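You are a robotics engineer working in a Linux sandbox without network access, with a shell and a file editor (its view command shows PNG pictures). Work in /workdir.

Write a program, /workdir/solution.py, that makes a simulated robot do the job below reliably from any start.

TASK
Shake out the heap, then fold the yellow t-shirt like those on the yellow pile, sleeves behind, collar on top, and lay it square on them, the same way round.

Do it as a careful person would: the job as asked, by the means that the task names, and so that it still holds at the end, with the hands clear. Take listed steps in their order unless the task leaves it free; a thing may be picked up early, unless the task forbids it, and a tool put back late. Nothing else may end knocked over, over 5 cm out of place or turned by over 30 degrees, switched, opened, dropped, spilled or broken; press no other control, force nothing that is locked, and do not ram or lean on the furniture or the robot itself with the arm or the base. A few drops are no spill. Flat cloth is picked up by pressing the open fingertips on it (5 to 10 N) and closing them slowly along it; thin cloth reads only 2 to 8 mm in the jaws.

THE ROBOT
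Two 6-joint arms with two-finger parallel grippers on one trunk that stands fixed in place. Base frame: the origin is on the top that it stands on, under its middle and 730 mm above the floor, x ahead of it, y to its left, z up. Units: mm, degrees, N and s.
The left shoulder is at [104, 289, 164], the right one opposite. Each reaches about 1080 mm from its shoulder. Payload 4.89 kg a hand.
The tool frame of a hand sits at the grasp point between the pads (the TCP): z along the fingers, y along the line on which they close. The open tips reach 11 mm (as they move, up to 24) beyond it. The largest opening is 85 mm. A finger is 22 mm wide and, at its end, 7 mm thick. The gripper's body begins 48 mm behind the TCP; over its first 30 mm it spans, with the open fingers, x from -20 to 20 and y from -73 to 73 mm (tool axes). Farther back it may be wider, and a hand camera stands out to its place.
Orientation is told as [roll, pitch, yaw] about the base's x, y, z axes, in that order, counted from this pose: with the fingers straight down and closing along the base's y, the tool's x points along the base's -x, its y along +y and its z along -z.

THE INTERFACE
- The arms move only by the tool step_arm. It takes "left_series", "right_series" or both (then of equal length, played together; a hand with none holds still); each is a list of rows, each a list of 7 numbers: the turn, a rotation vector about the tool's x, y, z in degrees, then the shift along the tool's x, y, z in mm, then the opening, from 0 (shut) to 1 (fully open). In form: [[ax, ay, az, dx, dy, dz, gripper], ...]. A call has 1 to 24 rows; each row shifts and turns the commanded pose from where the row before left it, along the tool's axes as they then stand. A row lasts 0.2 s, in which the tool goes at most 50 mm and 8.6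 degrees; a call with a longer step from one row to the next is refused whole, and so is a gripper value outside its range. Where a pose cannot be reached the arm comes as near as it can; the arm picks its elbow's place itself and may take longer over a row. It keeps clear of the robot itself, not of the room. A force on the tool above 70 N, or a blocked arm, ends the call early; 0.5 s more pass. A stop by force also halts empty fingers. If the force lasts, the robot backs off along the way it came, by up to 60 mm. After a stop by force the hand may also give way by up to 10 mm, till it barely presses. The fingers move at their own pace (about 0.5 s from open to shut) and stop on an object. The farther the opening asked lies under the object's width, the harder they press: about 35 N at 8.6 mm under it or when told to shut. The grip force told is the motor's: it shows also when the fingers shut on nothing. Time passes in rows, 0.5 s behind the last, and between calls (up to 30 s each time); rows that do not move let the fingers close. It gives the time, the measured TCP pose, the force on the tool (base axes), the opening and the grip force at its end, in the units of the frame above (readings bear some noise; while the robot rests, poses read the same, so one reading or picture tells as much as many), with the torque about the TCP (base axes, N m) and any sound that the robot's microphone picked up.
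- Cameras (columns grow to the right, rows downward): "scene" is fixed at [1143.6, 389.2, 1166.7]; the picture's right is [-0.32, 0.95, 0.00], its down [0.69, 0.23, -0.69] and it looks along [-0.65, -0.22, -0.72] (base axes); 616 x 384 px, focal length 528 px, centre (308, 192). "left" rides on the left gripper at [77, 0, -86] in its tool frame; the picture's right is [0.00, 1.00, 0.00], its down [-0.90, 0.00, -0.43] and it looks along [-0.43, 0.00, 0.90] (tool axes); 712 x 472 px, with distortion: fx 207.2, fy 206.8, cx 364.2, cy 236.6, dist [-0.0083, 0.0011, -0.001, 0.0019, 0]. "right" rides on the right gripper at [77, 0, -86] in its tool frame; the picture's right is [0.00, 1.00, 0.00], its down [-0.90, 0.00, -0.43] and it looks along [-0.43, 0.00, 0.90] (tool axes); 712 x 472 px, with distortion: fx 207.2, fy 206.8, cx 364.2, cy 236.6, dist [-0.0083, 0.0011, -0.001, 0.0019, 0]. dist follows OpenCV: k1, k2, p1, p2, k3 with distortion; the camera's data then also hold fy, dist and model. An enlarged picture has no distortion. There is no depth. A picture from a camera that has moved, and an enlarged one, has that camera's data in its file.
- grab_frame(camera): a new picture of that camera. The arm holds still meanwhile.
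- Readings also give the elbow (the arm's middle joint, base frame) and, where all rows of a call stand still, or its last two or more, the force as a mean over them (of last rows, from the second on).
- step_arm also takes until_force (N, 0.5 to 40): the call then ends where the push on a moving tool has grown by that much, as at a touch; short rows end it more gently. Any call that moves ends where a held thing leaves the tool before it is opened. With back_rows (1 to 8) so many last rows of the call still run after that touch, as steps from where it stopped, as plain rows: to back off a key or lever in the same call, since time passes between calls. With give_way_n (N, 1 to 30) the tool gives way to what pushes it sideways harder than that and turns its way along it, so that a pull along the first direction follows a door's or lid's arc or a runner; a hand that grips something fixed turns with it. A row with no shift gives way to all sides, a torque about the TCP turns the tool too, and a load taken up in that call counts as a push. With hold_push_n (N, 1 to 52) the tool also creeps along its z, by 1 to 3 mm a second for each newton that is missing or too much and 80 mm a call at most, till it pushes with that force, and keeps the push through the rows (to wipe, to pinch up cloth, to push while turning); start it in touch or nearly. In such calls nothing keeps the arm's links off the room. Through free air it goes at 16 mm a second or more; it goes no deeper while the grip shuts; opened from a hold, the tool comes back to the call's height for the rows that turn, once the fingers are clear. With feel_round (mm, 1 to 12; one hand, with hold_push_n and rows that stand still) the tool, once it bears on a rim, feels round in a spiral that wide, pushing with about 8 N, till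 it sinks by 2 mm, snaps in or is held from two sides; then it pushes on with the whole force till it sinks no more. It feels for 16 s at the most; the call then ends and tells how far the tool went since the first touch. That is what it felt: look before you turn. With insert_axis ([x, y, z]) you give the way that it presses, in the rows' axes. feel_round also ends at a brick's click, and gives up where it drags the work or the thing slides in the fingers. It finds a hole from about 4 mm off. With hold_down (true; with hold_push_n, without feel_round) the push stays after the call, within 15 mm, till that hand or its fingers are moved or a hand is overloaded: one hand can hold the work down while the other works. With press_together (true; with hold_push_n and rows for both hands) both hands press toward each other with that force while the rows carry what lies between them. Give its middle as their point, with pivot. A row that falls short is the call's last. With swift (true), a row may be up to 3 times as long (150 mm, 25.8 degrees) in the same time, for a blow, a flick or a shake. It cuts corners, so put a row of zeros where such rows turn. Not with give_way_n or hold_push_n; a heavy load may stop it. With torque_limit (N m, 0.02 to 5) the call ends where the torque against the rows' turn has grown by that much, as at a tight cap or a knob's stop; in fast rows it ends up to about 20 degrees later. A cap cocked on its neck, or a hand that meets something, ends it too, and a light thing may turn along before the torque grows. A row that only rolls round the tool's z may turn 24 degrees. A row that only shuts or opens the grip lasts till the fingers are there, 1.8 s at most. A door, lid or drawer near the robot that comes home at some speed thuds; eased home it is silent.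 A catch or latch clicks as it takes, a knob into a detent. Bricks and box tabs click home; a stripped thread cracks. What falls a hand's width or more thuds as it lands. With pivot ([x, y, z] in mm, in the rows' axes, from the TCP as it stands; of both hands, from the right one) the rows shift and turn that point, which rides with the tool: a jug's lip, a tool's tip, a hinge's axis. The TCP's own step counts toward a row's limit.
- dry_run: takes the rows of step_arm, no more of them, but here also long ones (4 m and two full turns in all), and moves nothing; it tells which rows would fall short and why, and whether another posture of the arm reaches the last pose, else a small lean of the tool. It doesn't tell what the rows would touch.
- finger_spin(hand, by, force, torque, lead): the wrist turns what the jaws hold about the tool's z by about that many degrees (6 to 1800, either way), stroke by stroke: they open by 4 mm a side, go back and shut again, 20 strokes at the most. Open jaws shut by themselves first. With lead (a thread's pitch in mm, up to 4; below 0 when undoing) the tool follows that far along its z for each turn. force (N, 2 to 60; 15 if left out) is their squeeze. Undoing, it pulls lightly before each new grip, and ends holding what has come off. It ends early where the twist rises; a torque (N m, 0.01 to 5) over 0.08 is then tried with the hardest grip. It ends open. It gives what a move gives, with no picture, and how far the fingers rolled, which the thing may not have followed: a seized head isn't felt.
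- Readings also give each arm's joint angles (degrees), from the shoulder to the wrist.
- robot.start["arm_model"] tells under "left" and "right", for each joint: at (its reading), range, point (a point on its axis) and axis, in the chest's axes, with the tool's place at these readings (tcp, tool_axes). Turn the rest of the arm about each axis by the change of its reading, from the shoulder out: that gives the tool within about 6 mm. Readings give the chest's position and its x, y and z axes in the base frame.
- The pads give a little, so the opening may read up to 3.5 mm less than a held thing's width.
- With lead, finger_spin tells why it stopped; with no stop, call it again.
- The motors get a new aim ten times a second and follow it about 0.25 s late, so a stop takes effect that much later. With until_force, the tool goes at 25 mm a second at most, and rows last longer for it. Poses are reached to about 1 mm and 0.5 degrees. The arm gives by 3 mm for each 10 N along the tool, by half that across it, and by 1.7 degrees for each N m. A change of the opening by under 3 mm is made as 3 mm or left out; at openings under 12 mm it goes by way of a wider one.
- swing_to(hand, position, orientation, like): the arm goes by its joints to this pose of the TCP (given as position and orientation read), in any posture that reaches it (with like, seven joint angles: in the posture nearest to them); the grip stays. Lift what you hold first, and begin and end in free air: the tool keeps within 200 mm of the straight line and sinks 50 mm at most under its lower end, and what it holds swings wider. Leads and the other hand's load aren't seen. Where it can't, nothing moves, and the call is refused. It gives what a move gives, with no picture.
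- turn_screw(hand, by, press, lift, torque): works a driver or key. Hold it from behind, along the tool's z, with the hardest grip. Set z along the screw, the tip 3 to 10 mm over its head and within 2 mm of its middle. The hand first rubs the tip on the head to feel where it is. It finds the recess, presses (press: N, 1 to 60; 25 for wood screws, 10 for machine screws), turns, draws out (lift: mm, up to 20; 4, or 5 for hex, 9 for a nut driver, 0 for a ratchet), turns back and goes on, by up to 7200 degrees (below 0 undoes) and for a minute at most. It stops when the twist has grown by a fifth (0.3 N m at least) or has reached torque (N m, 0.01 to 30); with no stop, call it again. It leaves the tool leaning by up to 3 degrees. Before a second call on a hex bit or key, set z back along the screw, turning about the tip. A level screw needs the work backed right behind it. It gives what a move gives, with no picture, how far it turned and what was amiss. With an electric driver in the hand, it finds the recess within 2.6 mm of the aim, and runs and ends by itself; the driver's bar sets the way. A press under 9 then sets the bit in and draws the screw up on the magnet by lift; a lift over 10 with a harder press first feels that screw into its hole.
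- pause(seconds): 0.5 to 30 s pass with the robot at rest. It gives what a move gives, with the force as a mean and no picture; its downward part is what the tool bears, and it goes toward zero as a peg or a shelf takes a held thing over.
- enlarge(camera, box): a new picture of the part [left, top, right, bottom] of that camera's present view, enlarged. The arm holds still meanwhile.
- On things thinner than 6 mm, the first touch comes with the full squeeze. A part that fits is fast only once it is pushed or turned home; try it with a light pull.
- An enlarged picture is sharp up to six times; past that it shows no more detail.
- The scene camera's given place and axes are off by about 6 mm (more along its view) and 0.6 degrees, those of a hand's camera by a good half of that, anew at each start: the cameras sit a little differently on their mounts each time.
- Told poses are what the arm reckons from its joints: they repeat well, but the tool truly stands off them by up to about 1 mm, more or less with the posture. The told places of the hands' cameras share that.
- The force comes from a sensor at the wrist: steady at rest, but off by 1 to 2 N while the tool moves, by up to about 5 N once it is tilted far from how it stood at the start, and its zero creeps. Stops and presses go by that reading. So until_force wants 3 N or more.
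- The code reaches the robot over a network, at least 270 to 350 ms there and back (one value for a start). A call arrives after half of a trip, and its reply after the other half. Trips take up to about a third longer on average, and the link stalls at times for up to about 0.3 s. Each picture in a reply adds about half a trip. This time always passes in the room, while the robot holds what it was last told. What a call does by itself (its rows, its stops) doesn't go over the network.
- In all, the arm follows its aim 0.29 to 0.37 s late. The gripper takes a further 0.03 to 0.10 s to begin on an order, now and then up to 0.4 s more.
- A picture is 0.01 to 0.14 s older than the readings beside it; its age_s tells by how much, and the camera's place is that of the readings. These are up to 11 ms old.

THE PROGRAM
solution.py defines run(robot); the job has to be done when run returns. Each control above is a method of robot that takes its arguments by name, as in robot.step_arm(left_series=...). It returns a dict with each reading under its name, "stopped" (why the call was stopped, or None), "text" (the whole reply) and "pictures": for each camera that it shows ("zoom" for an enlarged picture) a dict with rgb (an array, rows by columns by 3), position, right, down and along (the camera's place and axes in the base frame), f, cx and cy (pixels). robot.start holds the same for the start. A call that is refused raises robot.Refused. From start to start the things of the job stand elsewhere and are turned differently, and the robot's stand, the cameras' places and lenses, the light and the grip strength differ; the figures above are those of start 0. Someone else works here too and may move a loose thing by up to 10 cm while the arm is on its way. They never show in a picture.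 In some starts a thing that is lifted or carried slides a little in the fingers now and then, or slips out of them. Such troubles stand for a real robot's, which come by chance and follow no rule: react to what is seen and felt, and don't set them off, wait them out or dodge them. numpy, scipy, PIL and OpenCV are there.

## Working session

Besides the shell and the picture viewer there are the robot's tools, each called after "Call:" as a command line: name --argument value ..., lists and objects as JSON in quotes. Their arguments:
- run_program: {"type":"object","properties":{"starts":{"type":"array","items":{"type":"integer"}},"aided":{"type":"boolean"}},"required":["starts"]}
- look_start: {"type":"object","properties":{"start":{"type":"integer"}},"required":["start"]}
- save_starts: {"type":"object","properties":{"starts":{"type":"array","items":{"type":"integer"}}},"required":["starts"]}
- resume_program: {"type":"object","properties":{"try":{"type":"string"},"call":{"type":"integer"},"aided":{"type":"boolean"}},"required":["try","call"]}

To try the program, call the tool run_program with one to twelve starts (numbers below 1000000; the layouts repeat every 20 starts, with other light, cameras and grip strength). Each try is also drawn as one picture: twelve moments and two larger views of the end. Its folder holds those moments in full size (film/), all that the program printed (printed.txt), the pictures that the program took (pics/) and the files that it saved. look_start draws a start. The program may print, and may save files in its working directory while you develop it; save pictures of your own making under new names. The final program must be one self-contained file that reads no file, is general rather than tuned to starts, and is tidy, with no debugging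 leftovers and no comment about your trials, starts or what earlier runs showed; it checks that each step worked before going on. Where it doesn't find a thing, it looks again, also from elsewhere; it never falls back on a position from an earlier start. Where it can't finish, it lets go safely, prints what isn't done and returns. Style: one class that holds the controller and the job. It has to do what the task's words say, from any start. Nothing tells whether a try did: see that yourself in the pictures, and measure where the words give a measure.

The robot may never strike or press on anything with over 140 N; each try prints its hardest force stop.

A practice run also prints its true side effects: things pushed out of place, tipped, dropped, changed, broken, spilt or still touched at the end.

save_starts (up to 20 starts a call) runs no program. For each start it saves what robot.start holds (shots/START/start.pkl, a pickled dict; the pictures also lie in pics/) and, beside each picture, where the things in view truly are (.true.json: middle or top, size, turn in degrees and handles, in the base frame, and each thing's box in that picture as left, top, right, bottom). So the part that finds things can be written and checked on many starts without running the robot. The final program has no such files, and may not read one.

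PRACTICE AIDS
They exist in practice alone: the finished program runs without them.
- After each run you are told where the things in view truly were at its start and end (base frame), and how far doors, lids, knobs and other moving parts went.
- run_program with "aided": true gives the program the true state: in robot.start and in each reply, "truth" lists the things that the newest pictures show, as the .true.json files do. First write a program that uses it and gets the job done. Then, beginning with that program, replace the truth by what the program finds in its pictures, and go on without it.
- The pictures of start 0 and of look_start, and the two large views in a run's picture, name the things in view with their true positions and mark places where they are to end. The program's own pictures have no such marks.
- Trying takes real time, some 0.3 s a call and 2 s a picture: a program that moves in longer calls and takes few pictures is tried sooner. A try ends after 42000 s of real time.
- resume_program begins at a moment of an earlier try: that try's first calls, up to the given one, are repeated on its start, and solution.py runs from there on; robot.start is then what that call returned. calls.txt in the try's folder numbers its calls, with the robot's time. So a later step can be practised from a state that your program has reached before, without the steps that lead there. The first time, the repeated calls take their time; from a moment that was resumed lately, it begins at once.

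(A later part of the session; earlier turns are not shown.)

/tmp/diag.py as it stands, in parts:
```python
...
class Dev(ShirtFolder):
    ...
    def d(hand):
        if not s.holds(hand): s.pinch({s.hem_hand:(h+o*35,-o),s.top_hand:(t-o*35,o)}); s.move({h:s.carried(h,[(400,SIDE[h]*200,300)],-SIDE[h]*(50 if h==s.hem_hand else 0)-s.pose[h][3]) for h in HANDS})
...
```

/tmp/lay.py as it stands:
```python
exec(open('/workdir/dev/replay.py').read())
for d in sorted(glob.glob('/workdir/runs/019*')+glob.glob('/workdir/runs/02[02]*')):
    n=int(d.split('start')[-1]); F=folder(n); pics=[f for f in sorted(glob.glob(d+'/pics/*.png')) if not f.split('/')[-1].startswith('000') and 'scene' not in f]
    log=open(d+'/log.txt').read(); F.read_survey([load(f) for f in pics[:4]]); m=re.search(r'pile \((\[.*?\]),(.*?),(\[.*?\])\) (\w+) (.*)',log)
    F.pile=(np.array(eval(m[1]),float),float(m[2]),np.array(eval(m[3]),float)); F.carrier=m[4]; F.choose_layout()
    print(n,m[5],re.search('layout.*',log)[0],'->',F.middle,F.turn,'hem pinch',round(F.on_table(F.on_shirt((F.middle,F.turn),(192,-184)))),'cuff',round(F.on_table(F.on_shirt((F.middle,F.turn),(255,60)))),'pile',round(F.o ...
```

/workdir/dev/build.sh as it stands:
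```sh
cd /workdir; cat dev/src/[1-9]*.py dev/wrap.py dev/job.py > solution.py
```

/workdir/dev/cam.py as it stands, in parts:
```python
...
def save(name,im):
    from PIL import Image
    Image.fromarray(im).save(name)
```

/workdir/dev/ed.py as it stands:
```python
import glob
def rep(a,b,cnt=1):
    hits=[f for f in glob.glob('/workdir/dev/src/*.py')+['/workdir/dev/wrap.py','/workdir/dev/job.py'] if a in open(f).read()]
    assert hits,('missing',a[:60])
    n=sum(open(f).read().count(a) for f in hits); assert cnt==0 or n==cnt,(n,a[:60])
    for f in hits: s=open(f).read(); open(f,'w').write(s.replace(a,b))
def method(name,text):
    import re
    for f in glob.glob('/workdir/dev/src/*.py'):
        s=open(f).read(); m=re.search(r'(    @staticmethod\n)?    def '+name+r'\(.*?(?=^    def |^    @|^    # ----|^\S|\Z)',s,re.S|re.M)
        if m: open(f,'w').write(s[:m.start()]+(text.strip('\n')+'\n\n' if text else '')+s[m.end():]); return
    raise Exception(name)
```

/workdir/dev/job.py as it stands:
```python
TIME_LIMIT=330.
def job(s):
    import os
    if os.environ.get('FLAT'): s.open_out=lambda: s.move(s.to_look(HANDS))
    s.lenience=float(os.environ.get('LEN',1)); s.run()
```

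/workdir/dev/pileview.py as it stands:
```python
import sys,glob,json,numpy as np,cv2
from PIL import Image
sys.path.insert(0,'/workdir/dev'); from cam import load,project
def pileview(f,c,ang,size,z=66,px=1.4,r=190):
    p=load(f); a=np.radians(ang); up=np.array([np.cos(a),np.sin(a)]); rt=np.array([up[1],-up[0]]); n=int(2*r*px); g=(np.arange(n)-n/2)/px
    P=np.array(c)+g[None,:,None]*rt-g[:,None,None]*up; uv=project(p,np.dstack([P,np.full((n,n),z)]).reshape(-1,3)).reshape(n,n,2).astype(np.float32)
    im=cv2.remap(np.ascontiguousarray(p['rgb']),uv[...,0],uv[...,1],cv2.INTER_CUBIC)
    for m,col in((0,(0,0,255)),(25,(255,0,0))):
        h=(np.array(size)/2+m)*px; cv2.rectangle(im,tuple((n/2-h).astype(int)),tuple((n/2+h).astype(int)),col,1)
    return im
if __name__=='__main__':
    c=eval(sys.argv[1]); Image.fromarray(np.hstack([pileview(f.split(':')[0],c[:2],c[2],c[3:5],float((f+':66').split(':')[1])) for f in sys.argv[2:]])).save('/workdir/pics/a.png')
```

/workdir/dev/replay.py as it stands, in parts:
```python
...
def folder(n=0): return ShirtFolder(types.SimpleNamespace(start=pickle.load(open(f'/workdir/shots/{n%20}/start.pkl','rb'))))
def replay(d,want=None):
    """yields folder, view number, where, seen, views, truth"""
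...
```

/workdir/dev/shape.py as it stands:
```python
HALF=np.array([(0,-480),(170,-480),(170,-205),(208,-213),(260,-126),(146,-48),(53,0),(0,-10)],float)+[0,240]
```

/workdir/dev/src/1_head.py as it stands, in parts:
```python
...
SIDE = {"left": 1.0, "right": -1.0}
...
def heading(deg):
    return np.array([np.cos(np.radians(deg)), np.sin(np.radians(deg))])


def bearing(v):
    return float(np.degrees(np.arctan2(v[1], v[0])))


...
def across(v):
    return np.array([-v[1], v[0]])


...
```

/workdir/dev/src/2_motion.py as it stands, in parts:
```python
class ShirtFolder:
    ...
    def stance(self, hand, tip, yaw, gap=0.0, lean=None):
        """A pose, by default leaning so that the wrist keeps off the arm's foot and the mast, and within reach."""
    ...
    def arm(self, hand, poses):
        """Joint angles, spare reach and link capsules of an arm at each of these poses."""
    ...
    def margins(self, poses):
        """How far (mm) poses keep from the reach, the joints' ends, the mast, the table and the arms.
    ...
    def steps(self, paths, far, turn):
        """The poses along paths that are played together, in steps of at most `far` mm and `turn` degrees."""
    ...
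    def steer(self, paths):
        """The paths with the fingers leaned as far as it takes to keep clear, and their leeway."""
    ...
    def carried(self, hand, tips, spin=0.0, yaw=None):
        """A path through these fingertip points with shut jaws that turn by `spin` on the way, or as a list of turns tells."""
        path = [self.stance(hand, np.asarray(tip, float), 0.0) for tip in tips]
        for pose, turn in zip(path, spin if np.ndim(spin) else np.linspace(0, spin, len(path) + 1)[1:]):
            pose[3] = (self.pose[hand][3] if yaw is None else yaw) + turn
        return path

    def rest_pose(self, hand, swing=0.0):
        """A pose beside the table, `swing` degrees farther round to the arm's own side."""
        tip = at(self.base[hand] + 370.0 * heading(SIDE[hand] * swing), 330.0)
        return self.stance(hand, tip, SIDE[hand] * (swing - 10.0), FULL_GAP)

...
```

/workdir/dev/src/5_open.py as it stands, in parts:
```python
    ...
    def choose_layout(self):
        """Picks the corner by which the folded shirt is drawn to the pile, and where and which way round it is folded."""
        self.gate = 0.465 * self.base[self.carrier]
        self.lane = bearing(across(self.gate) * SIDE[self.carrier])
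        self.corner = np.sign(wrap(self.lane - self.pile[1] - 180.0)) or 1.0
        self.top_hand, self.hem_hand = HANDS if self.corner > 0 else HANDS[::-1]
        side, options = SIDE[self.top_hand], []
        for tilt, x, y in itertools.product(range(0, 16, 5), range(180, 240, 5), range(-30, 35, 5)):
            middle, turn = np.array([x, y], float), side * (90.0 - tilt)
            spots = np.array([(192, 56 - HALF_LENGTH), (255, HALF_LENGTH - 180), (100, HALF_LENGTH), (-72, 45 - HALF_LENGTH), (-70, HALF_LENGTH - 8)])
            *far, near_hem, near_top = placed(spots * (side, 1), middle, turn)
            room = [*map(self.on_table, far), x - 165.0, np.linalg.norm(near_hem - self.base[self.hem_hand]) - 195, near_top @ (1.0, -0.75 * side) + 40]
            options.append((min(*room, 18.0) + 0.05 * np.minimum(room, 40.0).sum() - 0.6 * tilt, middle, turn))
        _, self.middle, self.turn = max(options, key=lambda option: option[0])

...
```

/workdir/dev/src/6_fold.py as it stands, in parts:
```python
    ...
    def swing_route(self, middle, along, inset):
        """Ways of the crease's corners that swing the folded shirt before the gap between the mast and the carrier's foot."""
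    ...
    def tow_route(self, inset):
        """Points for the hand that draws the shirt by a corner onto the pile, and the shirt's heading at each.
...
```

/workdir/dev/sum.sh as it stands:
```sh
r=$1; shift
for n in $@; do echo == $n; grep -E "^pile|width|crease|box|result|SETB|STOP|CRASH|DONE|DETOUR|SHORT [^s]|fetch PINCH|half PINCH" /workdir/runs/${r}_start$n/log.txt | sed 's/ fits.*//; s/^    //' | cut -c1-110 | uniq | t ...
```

View /workdir/pics/a.png

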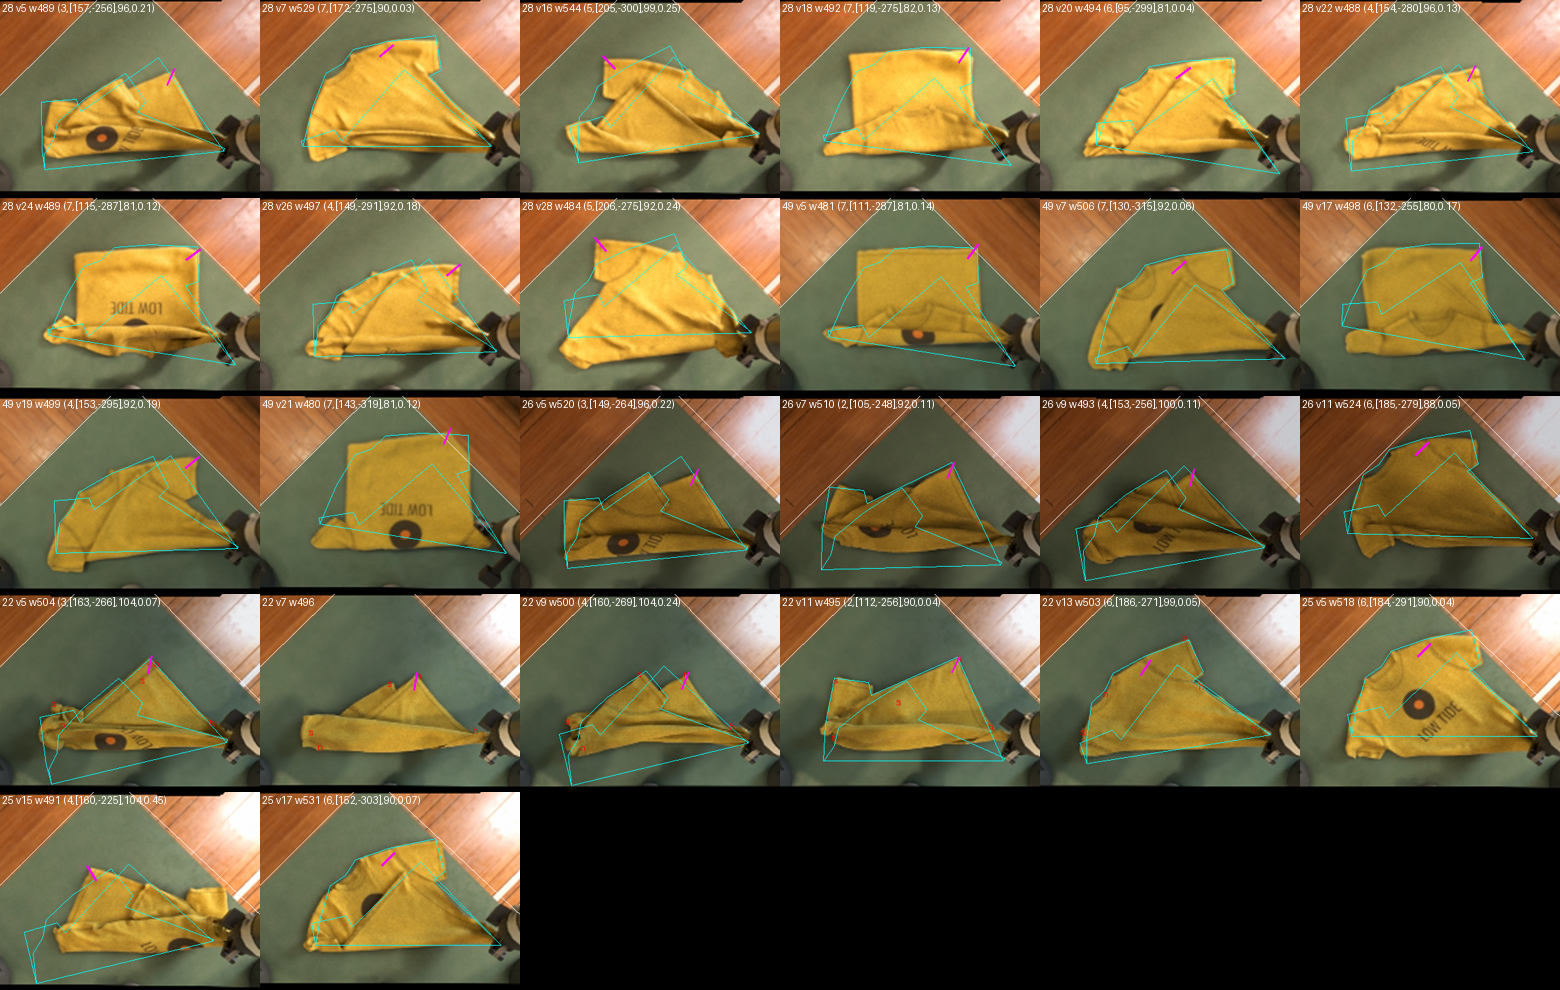

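```bash
cd /workdir/dev; cat > /tmp/e.py <<'E'
import sys; sys.path.insert(0,'/workdir/dev')
from ed import *
rep('''            room = [*map(self.on_table, far), x - 165.0, np.linalg.norm(near_hem - self.base[self.hem_hand]) - 195, near_top @ (1.0, -0.75 * side) + 40]''',
'''            feet = np.linalg.norm([near_hem - self.base[self.hem_hand], near_top - self.base[self.top_hand]], axis=1) - 195
            room = [*map(self.on_table, far), *feet, x - 165.0, near_top @ (1.0, -0.75 * side) + 40]''')
E
python3 /tmp/e.py; python3 /tmp/lay.py | cut -c1-100; sh build.sh; for n in 7 0; do LEN=3 FLAT=up timeout 100 python3 fake.py $n >/dev/null 2>&1 & done; wait; for n in 7 0; do sed '/SETBACK/q' /tmp/fake/$n/log.txt | grep -E "CRASH|Error|result|DONE|DETOUR|box|SETB|lay_on_pile" | cut -c1-150; done; grep -c "fetch PINCH" /tmp/fake/7/log.txt
```

```text
12 edges 776 604 layout [185,-15] 90 -> [205.   0.] 80.0 hem pinch 18 cuff 102 pile 208
13 edges 568 672 layout [210,-25] 90 -> [220. -30.] 90.0 hem pinch 31 cuff 42 pile 221
14 edges 568 612 layout [190,-15] 90 -> [190. -15.] 80.0 hem pinch 21 cuff 81 pile 212
15 edges 560 672 layout [210,-25] 90 -> [220. -30.] 90.0 hem pinch 29 cuff 37 pile 208
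6 edges 584 692 layout [220,-30] 90 -> [225. -30.] 90.0 hem pinch 42 cuff 52 pile 216
7 edges 612 576 layout [185,-5] 75 -> [185.   0.] 75.0 hem pinch 18 cuff 86 pile 31
20 edges 564 676 layout [210,-25] 90 -> [220. -30.] 90.0 hem pinch 34 cuff 40 pile 214
21 edges 564 668 layout [210,-25] 90 -> [220. -30.] 90.0 hem pinch 28 cuff 42 pile 211
22 edges 772 672 layout [230,-10] 90 -> [235. -15.] 90.0 hem pinch 31 cuff 160 pile 222
23 edges 784 640 layout [205,-15] 90 -> [215. -10.] 90.0 hem pinch 17 cuff 138 pile 203
27 edges 796 624 layout [180,-15] 90 -> [205.   0.] 75.0 hem pinch 18 cuff 65 pile 65
29 edges 776 780 layout [235,-20] 90 -> [235. -15.] 90.0 hem pinch 49 cuff 102 pile 60
24 edges 564 680 layout [220,-30] 90 -> [220. -30.] 90.0 hem pinch 37 cuff 41 pile 212
25 edges 708 624 layout [195,-15] 90 -> [200. -10.] 85.0 hem pinch 19 cuff 120 pile 210
26 edges 576 684 layout [220,-30] 90 -> [220. -30.] 90.0 hem pinch 41 cuff 48 pile 213
28 edges 704 672 layout [230,-10] 90 -> [235. -15.] 90.0 hem pinch 31 cuff 116 pile 208
47 edges 596 568 layout [180,-5] 75 -> [180.   0.] 75.0 hem pinch 13 cuff 78 pile 22
49 edges 660 636 layout [220,-10] 90 -> [225.  -5.] 90.0 hem pinch 21 cuff 88 pile 49
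    box [193,-37] 77 [189,436]
    view 6 lay_on_pile #18 #19
    box [177,-156] 78 [219,206]
[14|108.1] lay_on_pile   l[111,-44,16,-12,-25,-4] F0 g50.0/0 r[282,-80,16,-12,-37,-1] F0 g50.0/0
[14|110.8] lay_on_pile PINCH  l[98,-69,2,-12,-25,-4] F0 g4.0/0 r[264,-105,2,-12,-37,-1] F0 g4.0/0
[15|118.6] lay_on_pile   l[59,180,22,36,0,22] F0 g4.0/0 r[200,284,22,36,-22,3] F0 g4.0/0
[16|123.2] lay_on_pile   r[430,-420,330,10,0,0] F0 g85.0/0
[17|131.4] lay_on_pile   l[-238,633,72,-51,-8,35] F0 g4.0/0
result (87,23)
SETBACK the shirt lies up to 87 mm off square on the pile
    box [230,-34] 90 [191,447]
    view 6 lay_on_pile #17 #18
    box [226,-150] 90 [200,217]
[12|105.7] lay_on_pile   l[304,-49,16,-180,-24,-9] F0 g50.0/0 r[148,-49,16,0,-12,-9] F0 g50.0/0
[12|108.4] lay_on_pile PINCH  l[296,-76,2,-180,-24,-9] F0 g4.0/0 r[144,-76,2,0,-12,-9] F0 g4.0/0
[13|113.1] lay_on_pile   l[149,-68,22,-122,-8,3] F0 g4.0/0 r[65,-200,22,58,8,-13] F0 g4.0/0
[14|117.5] lay_on_pile   l[430,420,330,-10,0,0] F0 g85.0/0
[14|124.3] lay_on_pile   r[-577,-294,72,38,0,0] F0 g4.0/0
SETBACK the shirt does not show its front on the pile
1
```

```bash
cd /workdir/dev; cat > /tmp/lc.py <<'E'
exec(open('/workdir/dev/replay.py').read())
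from multiprocessing import Pool
def job(a):
    pc,pa,m,turn=a; F=folder(7); F.pile=(np.array(pc,float),pa,np.array([200.,225])); F.carrier='left'; F.gate = 0.465 * F.base[F.carrier]; F.lane = bearing(across(F.gate) * SIDE[F.carrier]); F.corner=1.
    along=heading(turn); inset=np.array([230.,202])/2-(32,22); hand,helper='left','right'; out=[]
    (swing, turns), (tow, bends) = F.swing_route(np.array(m,float), along, inset), F.tow_route(inset)
    for q in(-90,90):
        F.pose={'left':F.stance('left',swing[hand][-1],turn+q+turns[-1]),'right':F.rest_pose('right')}; F.pose['left'][3]=F.stance('left',swing[hand][0],turn+q)[3]+turns[-1]
        p,room=F.steer({hand:F.carried(hand,tow,bends)}); w=min(((float(d[k].min()),' '.join(k),P['left'].round().tolist(),F.arm('left',P['left'][None])[0].round().tolist()) for P in F.steps(p,70.,25.) for d in [F.margins(P)] for k in d),key=lambda a:a[0])
        out.append((round(F.pose['left'][3]),round(room),w[1:]))
    return a,out
with Pool(2) as p:
    for a,o in p.map(job,[((-152,516),-135,(241,-147),84),((-145,520),-137,(230,-130),90),((-211,520),-134,(161,-134),75),((-202,513),-131,(180,-130),78)]):
        print(a); [print('   ',x) for x in o]
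E
python3 /tmp/lc.py
```

```text
((-152, 516), -135, (241, -147), 84)
    (43, 12, ('left arm', [-148.0, 638.0, 72.0, -50.0, 9.0, 40.0, 0.0], [[159.0, -28.0, 153.0, 99.0, 123.0, 101.0]]))
    (-137, 12, ('left arm', [-148.0, 638.0, 72.0, -230.0, 9.0, 40.0, 0.0], [[159.0, -28.0, 153.0, 99.0, 123.0, -79.0]]))
((-145, 520), -137, (230, -130), 90)
    (43, -15, ('left joints', [-187.0, 455.0, 95.0, -14.0, 22.0, -20.0, 0.0], [[178.0, -11.0, 135.0, 102.0, 70.0, 168.0]]))
    (-137, 9, ('left arm', [-136.0, 642.0, 72.0, -232.0, 11.0, 39.0, 0.0], [[161.0, -29.0, 152.0, 98.0, 122.0, -79.0]]))
((-211, 520), -134, (161, -134), 75)
    (43, 15, ('left mast', [21.0, 196.0, 25.0, 43.0, 4.0, 24.0, 0.0], [[76.0, -8.0, 143.0, 113.0, 81.0, 121.0]]))
    (-137, 15, ('left mast', [21.0, 196.0, 25.0, -137.0, 4.0, 24.0, 0.0], [[76.0, -8.0, 143.0, 113.0, 81.0, -59.0]]))
((-202, 513), -131, (180, -130), 78)
    (43, 15, ('left mast', [21.0, 196.0, 25.0, 43.0, 4.0, 24.0, 0.0], [[76.0, -8.0, 143.0, 113.0, 81.0, 121.0]]))
    (-137, 15, ('left mast', [21.0, 196.0, 25.0, -137.0, 4.0, 24.0, 0.0], [[76.0, -8.0, 143.0, 113.0, 81.0, -59.0]]))
```

```bash
cd /workdir/dev; sed -i 's/TIME_LIMIT=330./TIME_LIMIT=200./' job.py; sh build.sh; python3 -c "import ast;ast.parse(open('/workdir/solution.py').read())"
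```

```text
(no output)
```

Call:
run_program --starts '[30,32,34,45,67,69]'

```text
start 30: the program ran to its end; ended at 287 s after 128 calls; force stops 0; side effects: none; picture: runs/023_start30/film.png
truly, at the start (base frame, mm): yellow band t-shirt middle [225.0, 145.0, 35.0], its own corners (two of the hem, then the upper outer ends) [[185.0, 75.0, 2.0], [203.0, 151.0, 1.0], [321.0, 116.0, 1.0], [133.0, 124.0, 3.0]], the middle of its top edge [314.0, 205.0, 2.0], 17% lying open
truly, at the end (base frame, mm): yellow band t-shirt middle [-485.0, -253.0, 63.0], its own corners (two of the hem, then the upper outer ends) [[-367.0, -292.0, 60.0], [-411.0, -353.0, 57.0], [-431.0, -215.0, 72.0], [-460.0, -212.0, 59.0]], the middle of its top edge [-404.0, -329.0, 57.0], 26% lying open; folded yellow band t-shirt middle [-484.0, -258.0, 40.0], turned -129.0 degrees; folded yellow band t-shirt middle [-492.0, -259.0, 19.0], turned -131.0 degrees; shirt board middle [-489.0, -263.0, 5.0], turned -130.0 degrees
Done: the shirt lies folded on the pile.

start 32: the program ran to its end; ended at 523 s after 231 calls; force stops 0; side effects: none; picture: runs/023_start32/film.png
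truly, at the start (base frame, mm): yellow band t-shirt middle [337.0, 233.0, 35.0], its own corners (two of the hem, then the upper outer ends) [[293.0, 165.0, 2.0], [315.0, 240.0, 1.0], [431.0, 198.0, 1.0], [244.0, 216.0, 3.0]], the middle of its top edge [428.0, 287.0, 2.0], 17% lying open
truly, at the end (base frame, mm): yellow band t-shirt middle [-364.0, -131.0, 65.0], its own corners (two of the hem, then the upper outer ends) [[-283.0, -217.0, 60.0], [-333.0, -247.0, 61.0], [-348.0, -103.0, 70.0], [-341.0, -122.0, 58.0]], the middle of its top edge [-300.0, -236.0, 59.0], 26% lying open; folded yellow band t-shirt middle [-368.0, -139.0, 40.0], turned -143.0 degrees; folded yellow band t-shirt middle [-376.0, -138.0, 19.0], turned -146.0 degrees; shirt board middle [-373.0, -142.0, 5.0], turned -144.0 degrees
Setback: a hand did not arrive.
Done: the shirt lies folded on the pile.

start 34: the program ran to its end; ended at 267 s after 121 calls; force stops 0; side effects: none; picture: runs/023_start34/film.png
truly, at the start (base frame, mm): yellow band t-shirt middle [219.0, 64.0, 35.0], its own corners (two of the hem, then the upper outer ends) [[176.0, -5.0, 2.0], [197.0, 71.0, 1.0], [313.0, 30.0, 1.0], [126.0, 46.0, 3.0]], the middle of its top edge [309.0, 119.0, 2.0], 17% lying open
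truly, at the end (base frame, mm): yellow band t-shirt middle [285.0, -10.0, 7.0], its own corners (two of the hem, then the upper outer ends) [[415.0, -171.0, 2.0], [453.0, 129.0, -31.0], [212.0, 243.0, 24.0], [195.0, -271.0, 14.0]], the middle of its top edge [147.0, -3.0, 2.0], 66% lying open
Setback: the cloth slipped out of the fingers.
Setback: the cloth lies too near the table's edge.
Not done: the shirt does not lie neatly folded and square on the pile.

start 45: the program ran to its end; ended at 227 s after 100 calls; force stops 0; side effects: none; picture: runs/023_start45/film.png
truly, at the start (base frame, mm): yellow band t-shirt middle [279.0, 225.0, 35.0], its own corners (two of the hem, then the upper outer ends) [[232.0, 159.0, 2.0], [257.0, 233.0, 1.0], [371.0, 186.0, 1.0], [185.0, 213.0, 3.0]], the middle of its top edge [373.0, 275.0, 2.0], 17% lying open
truly, at the end (base frame, mm): yellow band t-shirt middle [-412.0, -185.0, 63.0], its own corners (two of the hem, then the upper outer ends) [[-284.0, -229.0, 54.0], [-344.0, -289.0, 54.0], [-346.0, -156.0, 74.0], [-449.0, -200.0, 59.0]], the middle of its top edge [-344.0, -274.0, 62.0], 26% lying open; folded yellow band t-shirt middle [-422.0, -186.0, 40.0], turned -134.0 degrees; folded yellow band t-shirt middle [-427.0, -187.0, 19.0], turned -136.0 degrees; shirt board middle [-424.0, -191.0, 5.0], turned -135.0 degrees
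Done: the shirt lies folded on the pile.

start 67: the program ran to its end; ended at 223 s after 102 calls; force stops 0; side effects: none; picture: runs/023_start67/film.png
truly, at the start (base frame, mm): yellow band t-shirt middle [180.0, -155.0, 35.0], its own corners (two of the hem, then the upper outer ends) [[110.0, -115.0, 2.0], [186.0, -133.0, 1.0], [150.0, -251.0, 1.0], [159.0, -63.0, 3.0]], the middle of its top edge [239.0, -244.0, 2.0], 17% lying open
truly, at the end (base frame, mm): yellow band t-shirt middle [-200.0, 520.0, 63.0], its own corners (two of the hem, then the upper outer ends) [[-257.0, 410.0, 60.0], [-304.0, 454.0, 58.0], [-169.0, 463.0, 70.0], [-181.0, 530.0, 55.0]], the middle of its top edge [-272.0, 428.0, 62.0], 24% lying open; folded yellow band t-shirt middle [-207.0, 511.0, 40.0], turned 137.0 degrees; folded yellow band t-shirt middle [-207.0, 518.0, 19.0], turned 135.0 degrees; shirt board middle [-211.0, 515.0, 5.0], turned 136.0 degrees; orange cloth middle [-519.0, 350.0, 19.0], its own corners [[-476.0, 441.0, 1.0], [-558.0, 422.0, 1.0], [-513.0, 306.0, 23.0], [-464.0, 366.0, 1.0]], 22% lying open
Done: the shirt lies folded on the pile.

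start 69: the program ran to its end; ended at 232 s after 106 calls; force stops 0; side effects: none; picture: runs/023_start69/film.png
truly, at the start (base frame, mm): yellow band t-shirt middle [213.0, -245.0, 35.0], its own corners (two of the hem, then the upper outer ends) [[151.0, -192.0, 2.0], [223.0, -224.0, 1.0], [166.0, -333.0, 1.0], [209.0, -150.0, 3.0]], the middle of its top edge [254.0, -343.0, 2.0], 17% lying open
truly, at the end (base frame, mm): yellow band t-shirt middle [-154.0, 524.0, 62.0], its own corners (two of the hem, then the upper outer ends) [[-212.0, 404.0, 59.0], [-268.0, 473.0, 57.0], [-133.0, 463.0, 70.0], [-147.0, 477.0, 57.0]], the middle of its top edge [-254.0, 461.0, 61.0], 28% lying open; folded yellow band t-shirt middle [-146.0, 515.0, 40.0], turned 137.0 degrees; folded yellow band t-shirt middle [-147.0, 523.0, 19.0], turned 135.0 degrees; shirt board middle [-151.0, 520.0, 5.0], turned 136.0 degrees; orange cloth middle [-448.0, 350.0, 19.0], its own corners [[-405.0, 441.0, 1.0], [-487.0, 422.0, 1.0], [-442.0, 306.0, 23.0], [-394.0, 366.0, 1.0]], 22% lying open
Setback: the shirt lies up to 32 mm off square on the pile.
Not done: the shirt does not lie neatly folded and square on the pile.
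```

```bash
cd /workdir; sh dev/sum.sh 023 30 32 34 45 67 69; cd dev; python3 close.py 023 30 32 34 45 67 69; python3 -c "
from PIL import Image
a=Image.open('/workdir/pics/a.png'); a.crop((0,0,1248,a.height)).save('/workdir/pics/a.png')"
```

```text
== 30
pile ([-486,-260],-41,[198,222]) right edges 568 612;width 496;width 522;width 396;crease {l:-60 r:-60} 78;crease {l:22 r:40} 34;crease {l:-24 r:-14} 4;crease {l:20 r:32} 0.00;crease {l:-2.00 r:0.00} 6;box [194,-20] 80 [190,471];[3308|234.6] fold_in_half PINCH  l[299,166,9,-10,-36,6] F11 g1.9/14 r[160,199,5,-10,-12,2] F9 g3.1/32;pile ([-487,-259],-41,[197,223]) right;box [166,-147] 81 [197,221];result (12,21);DONE;
== 32
pile ([-371,-142],-55,[205,228]) right edges 780 628;width 500;width 370;crease {l:34 r:4} 16;crease {l:4 r:2.00} 6;crease {l:24 r:26} 8;crease {l:-12 r:6} 2.00;box [210,-2] 86 [200,479];[2593|186.1] fold_in_half  SHORT None l[297,219,100,-184,-24,2] F2 g50.5/0 r[159,246,90,176,0,0] F0 g49.9/0;SETBACK a hand did not arrive;pile ([-371,-142],-55,[205,228]) right edges 780 628;width 467;width 480;width 513;width 517;width 373;crease {l:34 r:2.00} 2.00;width 375;crease {l:18 r:-4} 6;crease {l:12 r:-8} 6;box [216,1] 84 [198,476];[6480|471.1] fold_in_half PINCH  l[169,218,8,-6,-36,4] F11 g2.0/28 r[304,203,8,174,-36,4] F11 g1.7/27;pile ([-371,-142],-53,[205,229]) right;box [210,-126] 90 [209,217];result (22,9);DONE;
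== 34
pile ([-485,-256],-42,[200,226]) right edges 572 604;width 530;width 384;crease {l:30 r:44} 12;crease {l:4 r:10} 20;crease {l:36 r:22} 10;crease {l:8 r:0.00} 8;box [200,-11] 80 [199,476];[2437|178.3] fold_in_half PINCH  l[310,176,9,-10,-36,7] F12 g2.3/9 r[171,202,6,-10,-12,2] F7 g3.6/29;SETBACK the cloth slipped out of the fingers;[2671|186.5] raise_hands  SHORT None l[227,-232,241,-10,-43,7] F2 g50.5/0;pile ([-485,-256],-42,[200,226]) right edges 572 604;width 492;SETBACK the cloth lies too near the table's edge;
== 45
pile ([-418,-190],-45,[199,223]) right edges 716 608;width 536;width 411;crease {l:34 r:22} 6;crease {l:22 r:20} 4;crease {l:-10 r:-16} 6;box [201,3] 82 [181,476];[2452|169.4] fold_in_half PINCH  l[166,222,9,-8,-36,5] F13 g4.1/8 r[301,186,9,172,-36,5] F10 g4.1/7;pile ([-418,-190],-45,[199,223]) right;box [180,-116] 90 [196,221];result (14,22);DONE;
== 67
pile ([-208,512],-135,[199,223]) left edges 596 564;width 505;width 369;crease {l:34 r:42} 20;crease {l:16 r:18} 2.00;crease {l:-6 r:-10} 2.00;box [179,3] 76 [185,478];[2432|166.8] fold_in_half PINCH  l[300,182,10,-14,-35,9] F15 g2.8/8 r[164,229,4,166,0,0] F8 g2.4/24;pile ([-208,512],-135,[199,223]) left;box [150,-140] 66 [194,234];result (10,19);DONE;
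== 69
pile ([-153,519],-137,[201,222]) left edges 784 632;width 498;width 398;crease {l:38 r:60} 18;crease {l:24 r:24} 4;crease {l:-4 r:0.00} 4;box [231,-8] 92 [203,474];[2316|163.4] fold_in_half PINCH  l[159,201,9,2,-36,-1] F11 g2.7/21 r[302,192,9,182,-36,-1] F8 g0.0/18;[2454|168.5] fold_in_half PINCH  r[302,182,9,182,-36,-1] F11 g2.4/21;pile ([-153,519],-135,[199,224]) left;box [233,-138] 92 [207,222];result (25,32);SETBACK the shirt lies up to 32 mm off square on the pile;
```

View /workdir/pics/a.png

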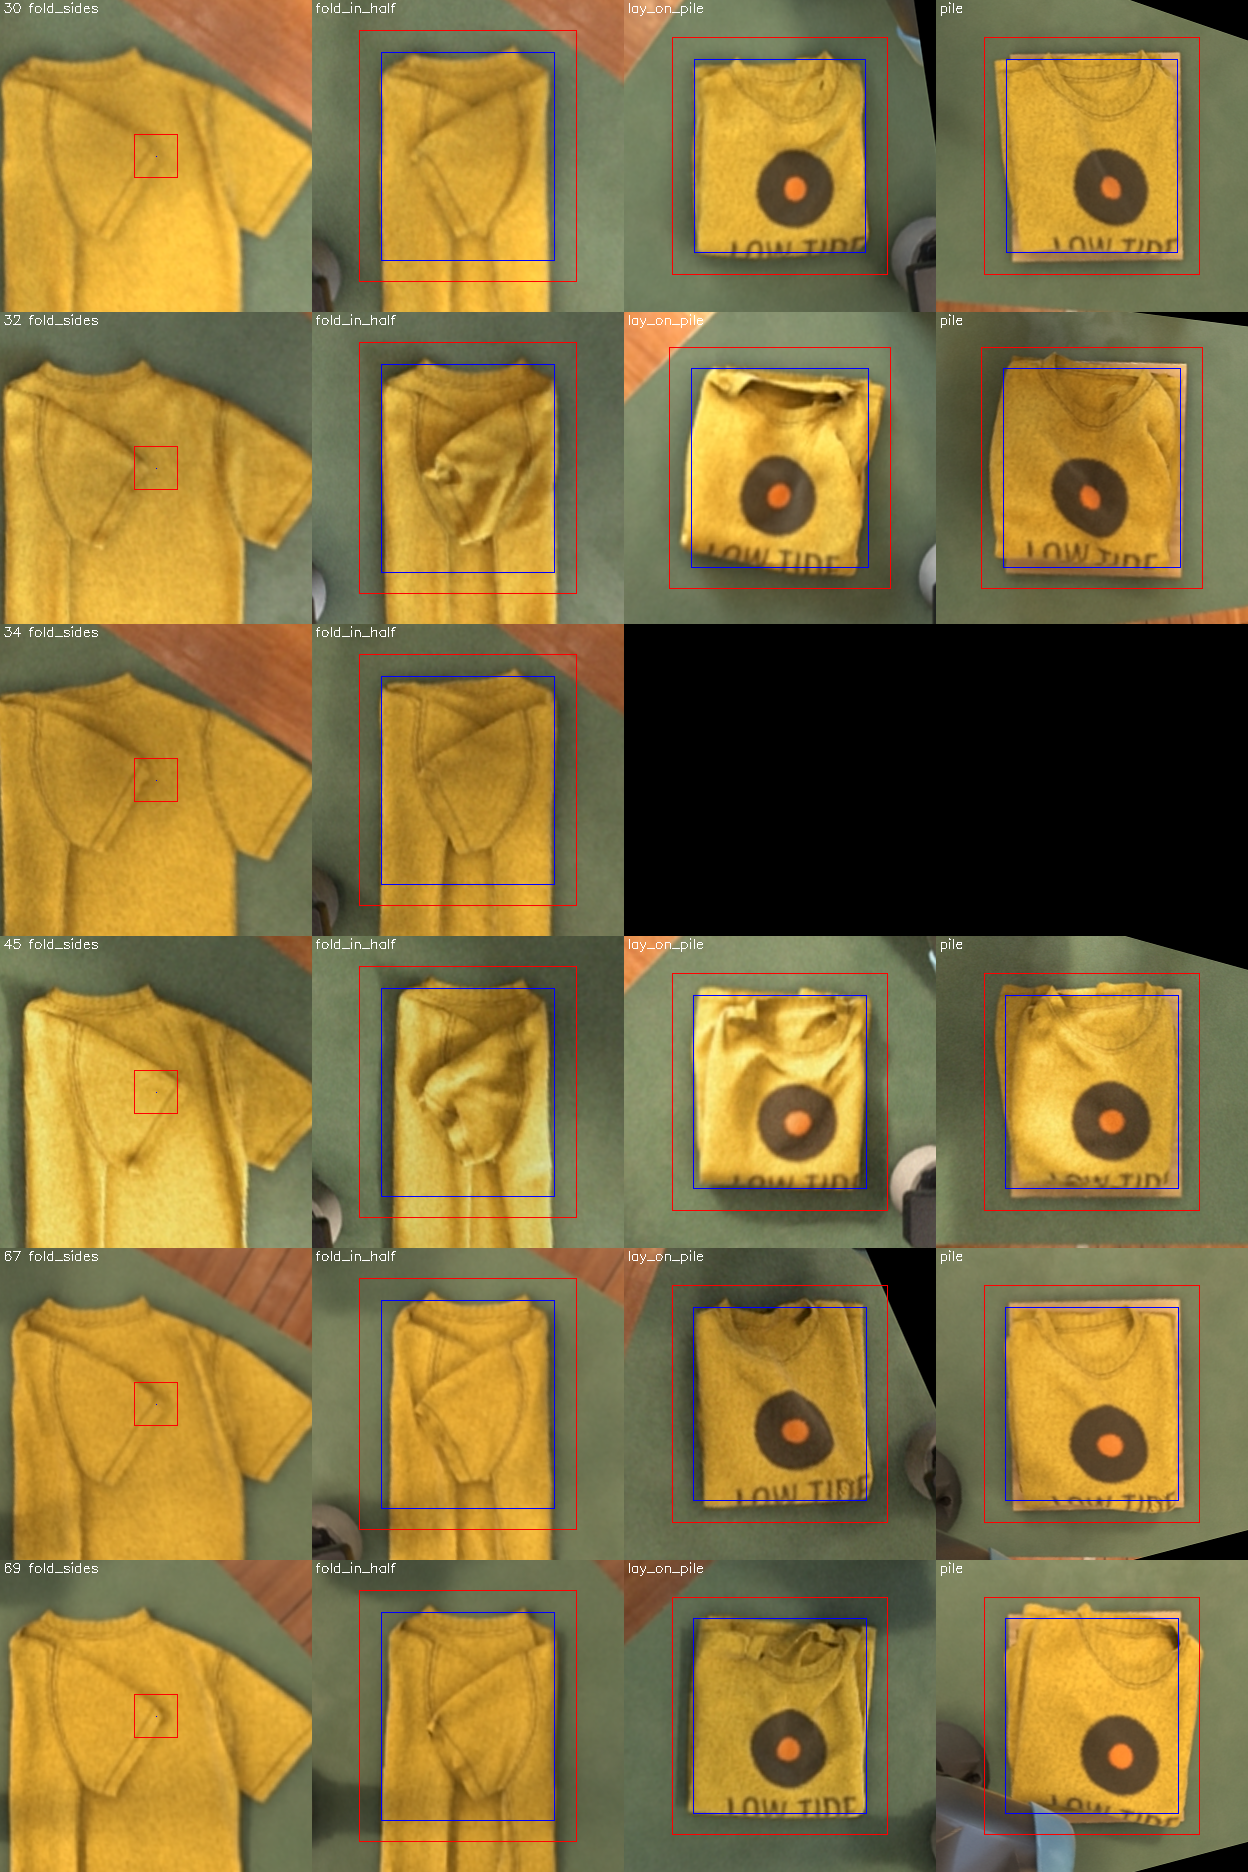

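```bash
cd /workdir; ls runs/023_start45/film; python3 -c "
from PIL import Image
print(Image.open('runs/023_start45/film.png').size)"; grep -B8 -A1 "fold_in_half  SHORT None" runs/023_start32/log.txt | cut -c1-170; grep -B6 -A6 "fold_in_half PINCH" runs/023_start34/log.txt | cut -c1-170; grep -h "truth" runs/020_start2[0-3]/log.txt | grep -E "\[\[-[0-9]{3}" | cut -c1-130
```

```text
00_0s.png
01_19s.png
02_33s.png
03_53s.png
04_71s.png
05_83s.png
06_104s.png
07_116s.png
08_142s.png
09_169s.png
10_193s.png
11_227s.png
(1280, 1000)
    dry False
   path fold_in_half (1.49,both arms,{l:[298,219,6,-4,-36,3,50] r:[159,246,6,176,0,0,50]}) 0.3s
    dry False
   path fold_in_half (3,both arms,{l:[298,219,116,-184,-36,3,50] r:[159,246,116,-4,-24,2,50]}) 0.3s
    dry False
   path fold_in_half (-14,both arms,{l:[159,246,24,-184,-12,1,50] r:[298,219,24,-4,-36,3,50]}) 0.3s
   path fold_in_half (2.77,left arm,{l:[159,246,6,-184,-12,1,50] r:[298,219,6,176,-36,3,50]}) 0.3s
    dry True
[2593|186.1] fold_in_half  SHORT None l[297,219,100,-184,-24,2] F2 g50.5/0 r[159,246,90,176,0,0] F0 g49.9/0
SETBACK a hand did not arrive
    view 10 fold_in_half #20 #21
    box [200,-11] 80 [199,476]
    dry False
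    dry False
   path fold_in_half (-18,left arm,{l:[176,226,6,-190,0,0,50] r:[313,200,6,-10,-35,6,50]}) 0.2s
[2374|175.5] fold_in_half   l[312,200,6,-11,-36,6] F10 g50.8/1 r[175,226,3,-10,-12,2] F5 g50.5/0
[2437|178.3] fold_in_half PINCH  l[310,176,9,-10,-36,7] F12 g2.3/9 r[171,202,6,-10,-12,2] F7 g3.6/29
[2584|183.5] fold_in_half  SHORT stopped in row 18 (left hand): the held thing left the tool; the commanded pose is now the l[227,-233,18,-10,-32,6] F1 g0.0/0 r[89,-211,2
SETBACK the cloth slipped out of the fingers
   path raise_hands (2.92,both arms,{l:[227,-233,308,-10,-43,8,50] r:[89,-211,20,-10,-4,-29,0]}) 0.0s
[2671|186.5] raise_hands  SHORT None l[227,-232,241,-10,-43,7] F2 g50.5/0
[2727|189.3] start_over   l[430,419,331,-10,0,0] F0 g85.1/0 r[89,-210,400,-10,-4,-29] F1 g3.6/29
[2781|192.5] start_over   r[290,-60,91,45,8,14] F1 g3.6/29
    truth [[-348,-363,58],[-399,-406,58],[-400,-261,79],[-449,-224,70],[-382,-368,63]] open 0.27 top 89
    truth [[-340,-354,55],[-392,-402,56],[-449,-304,72],[-429,-271,56],[-392,-384,58]] open 0.28 top 88
    truth [[-203,-198,59],[-233,-231,56],[-267,-119,68],[-361,-174,59],[-249,-235,61]] open 0.26 top 92
    truth [[-278,-191,59],[-330,-236,57],[-333,-104,71],[-382,-148,67],[-312,-230,57]] open 0.25 top 90
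```

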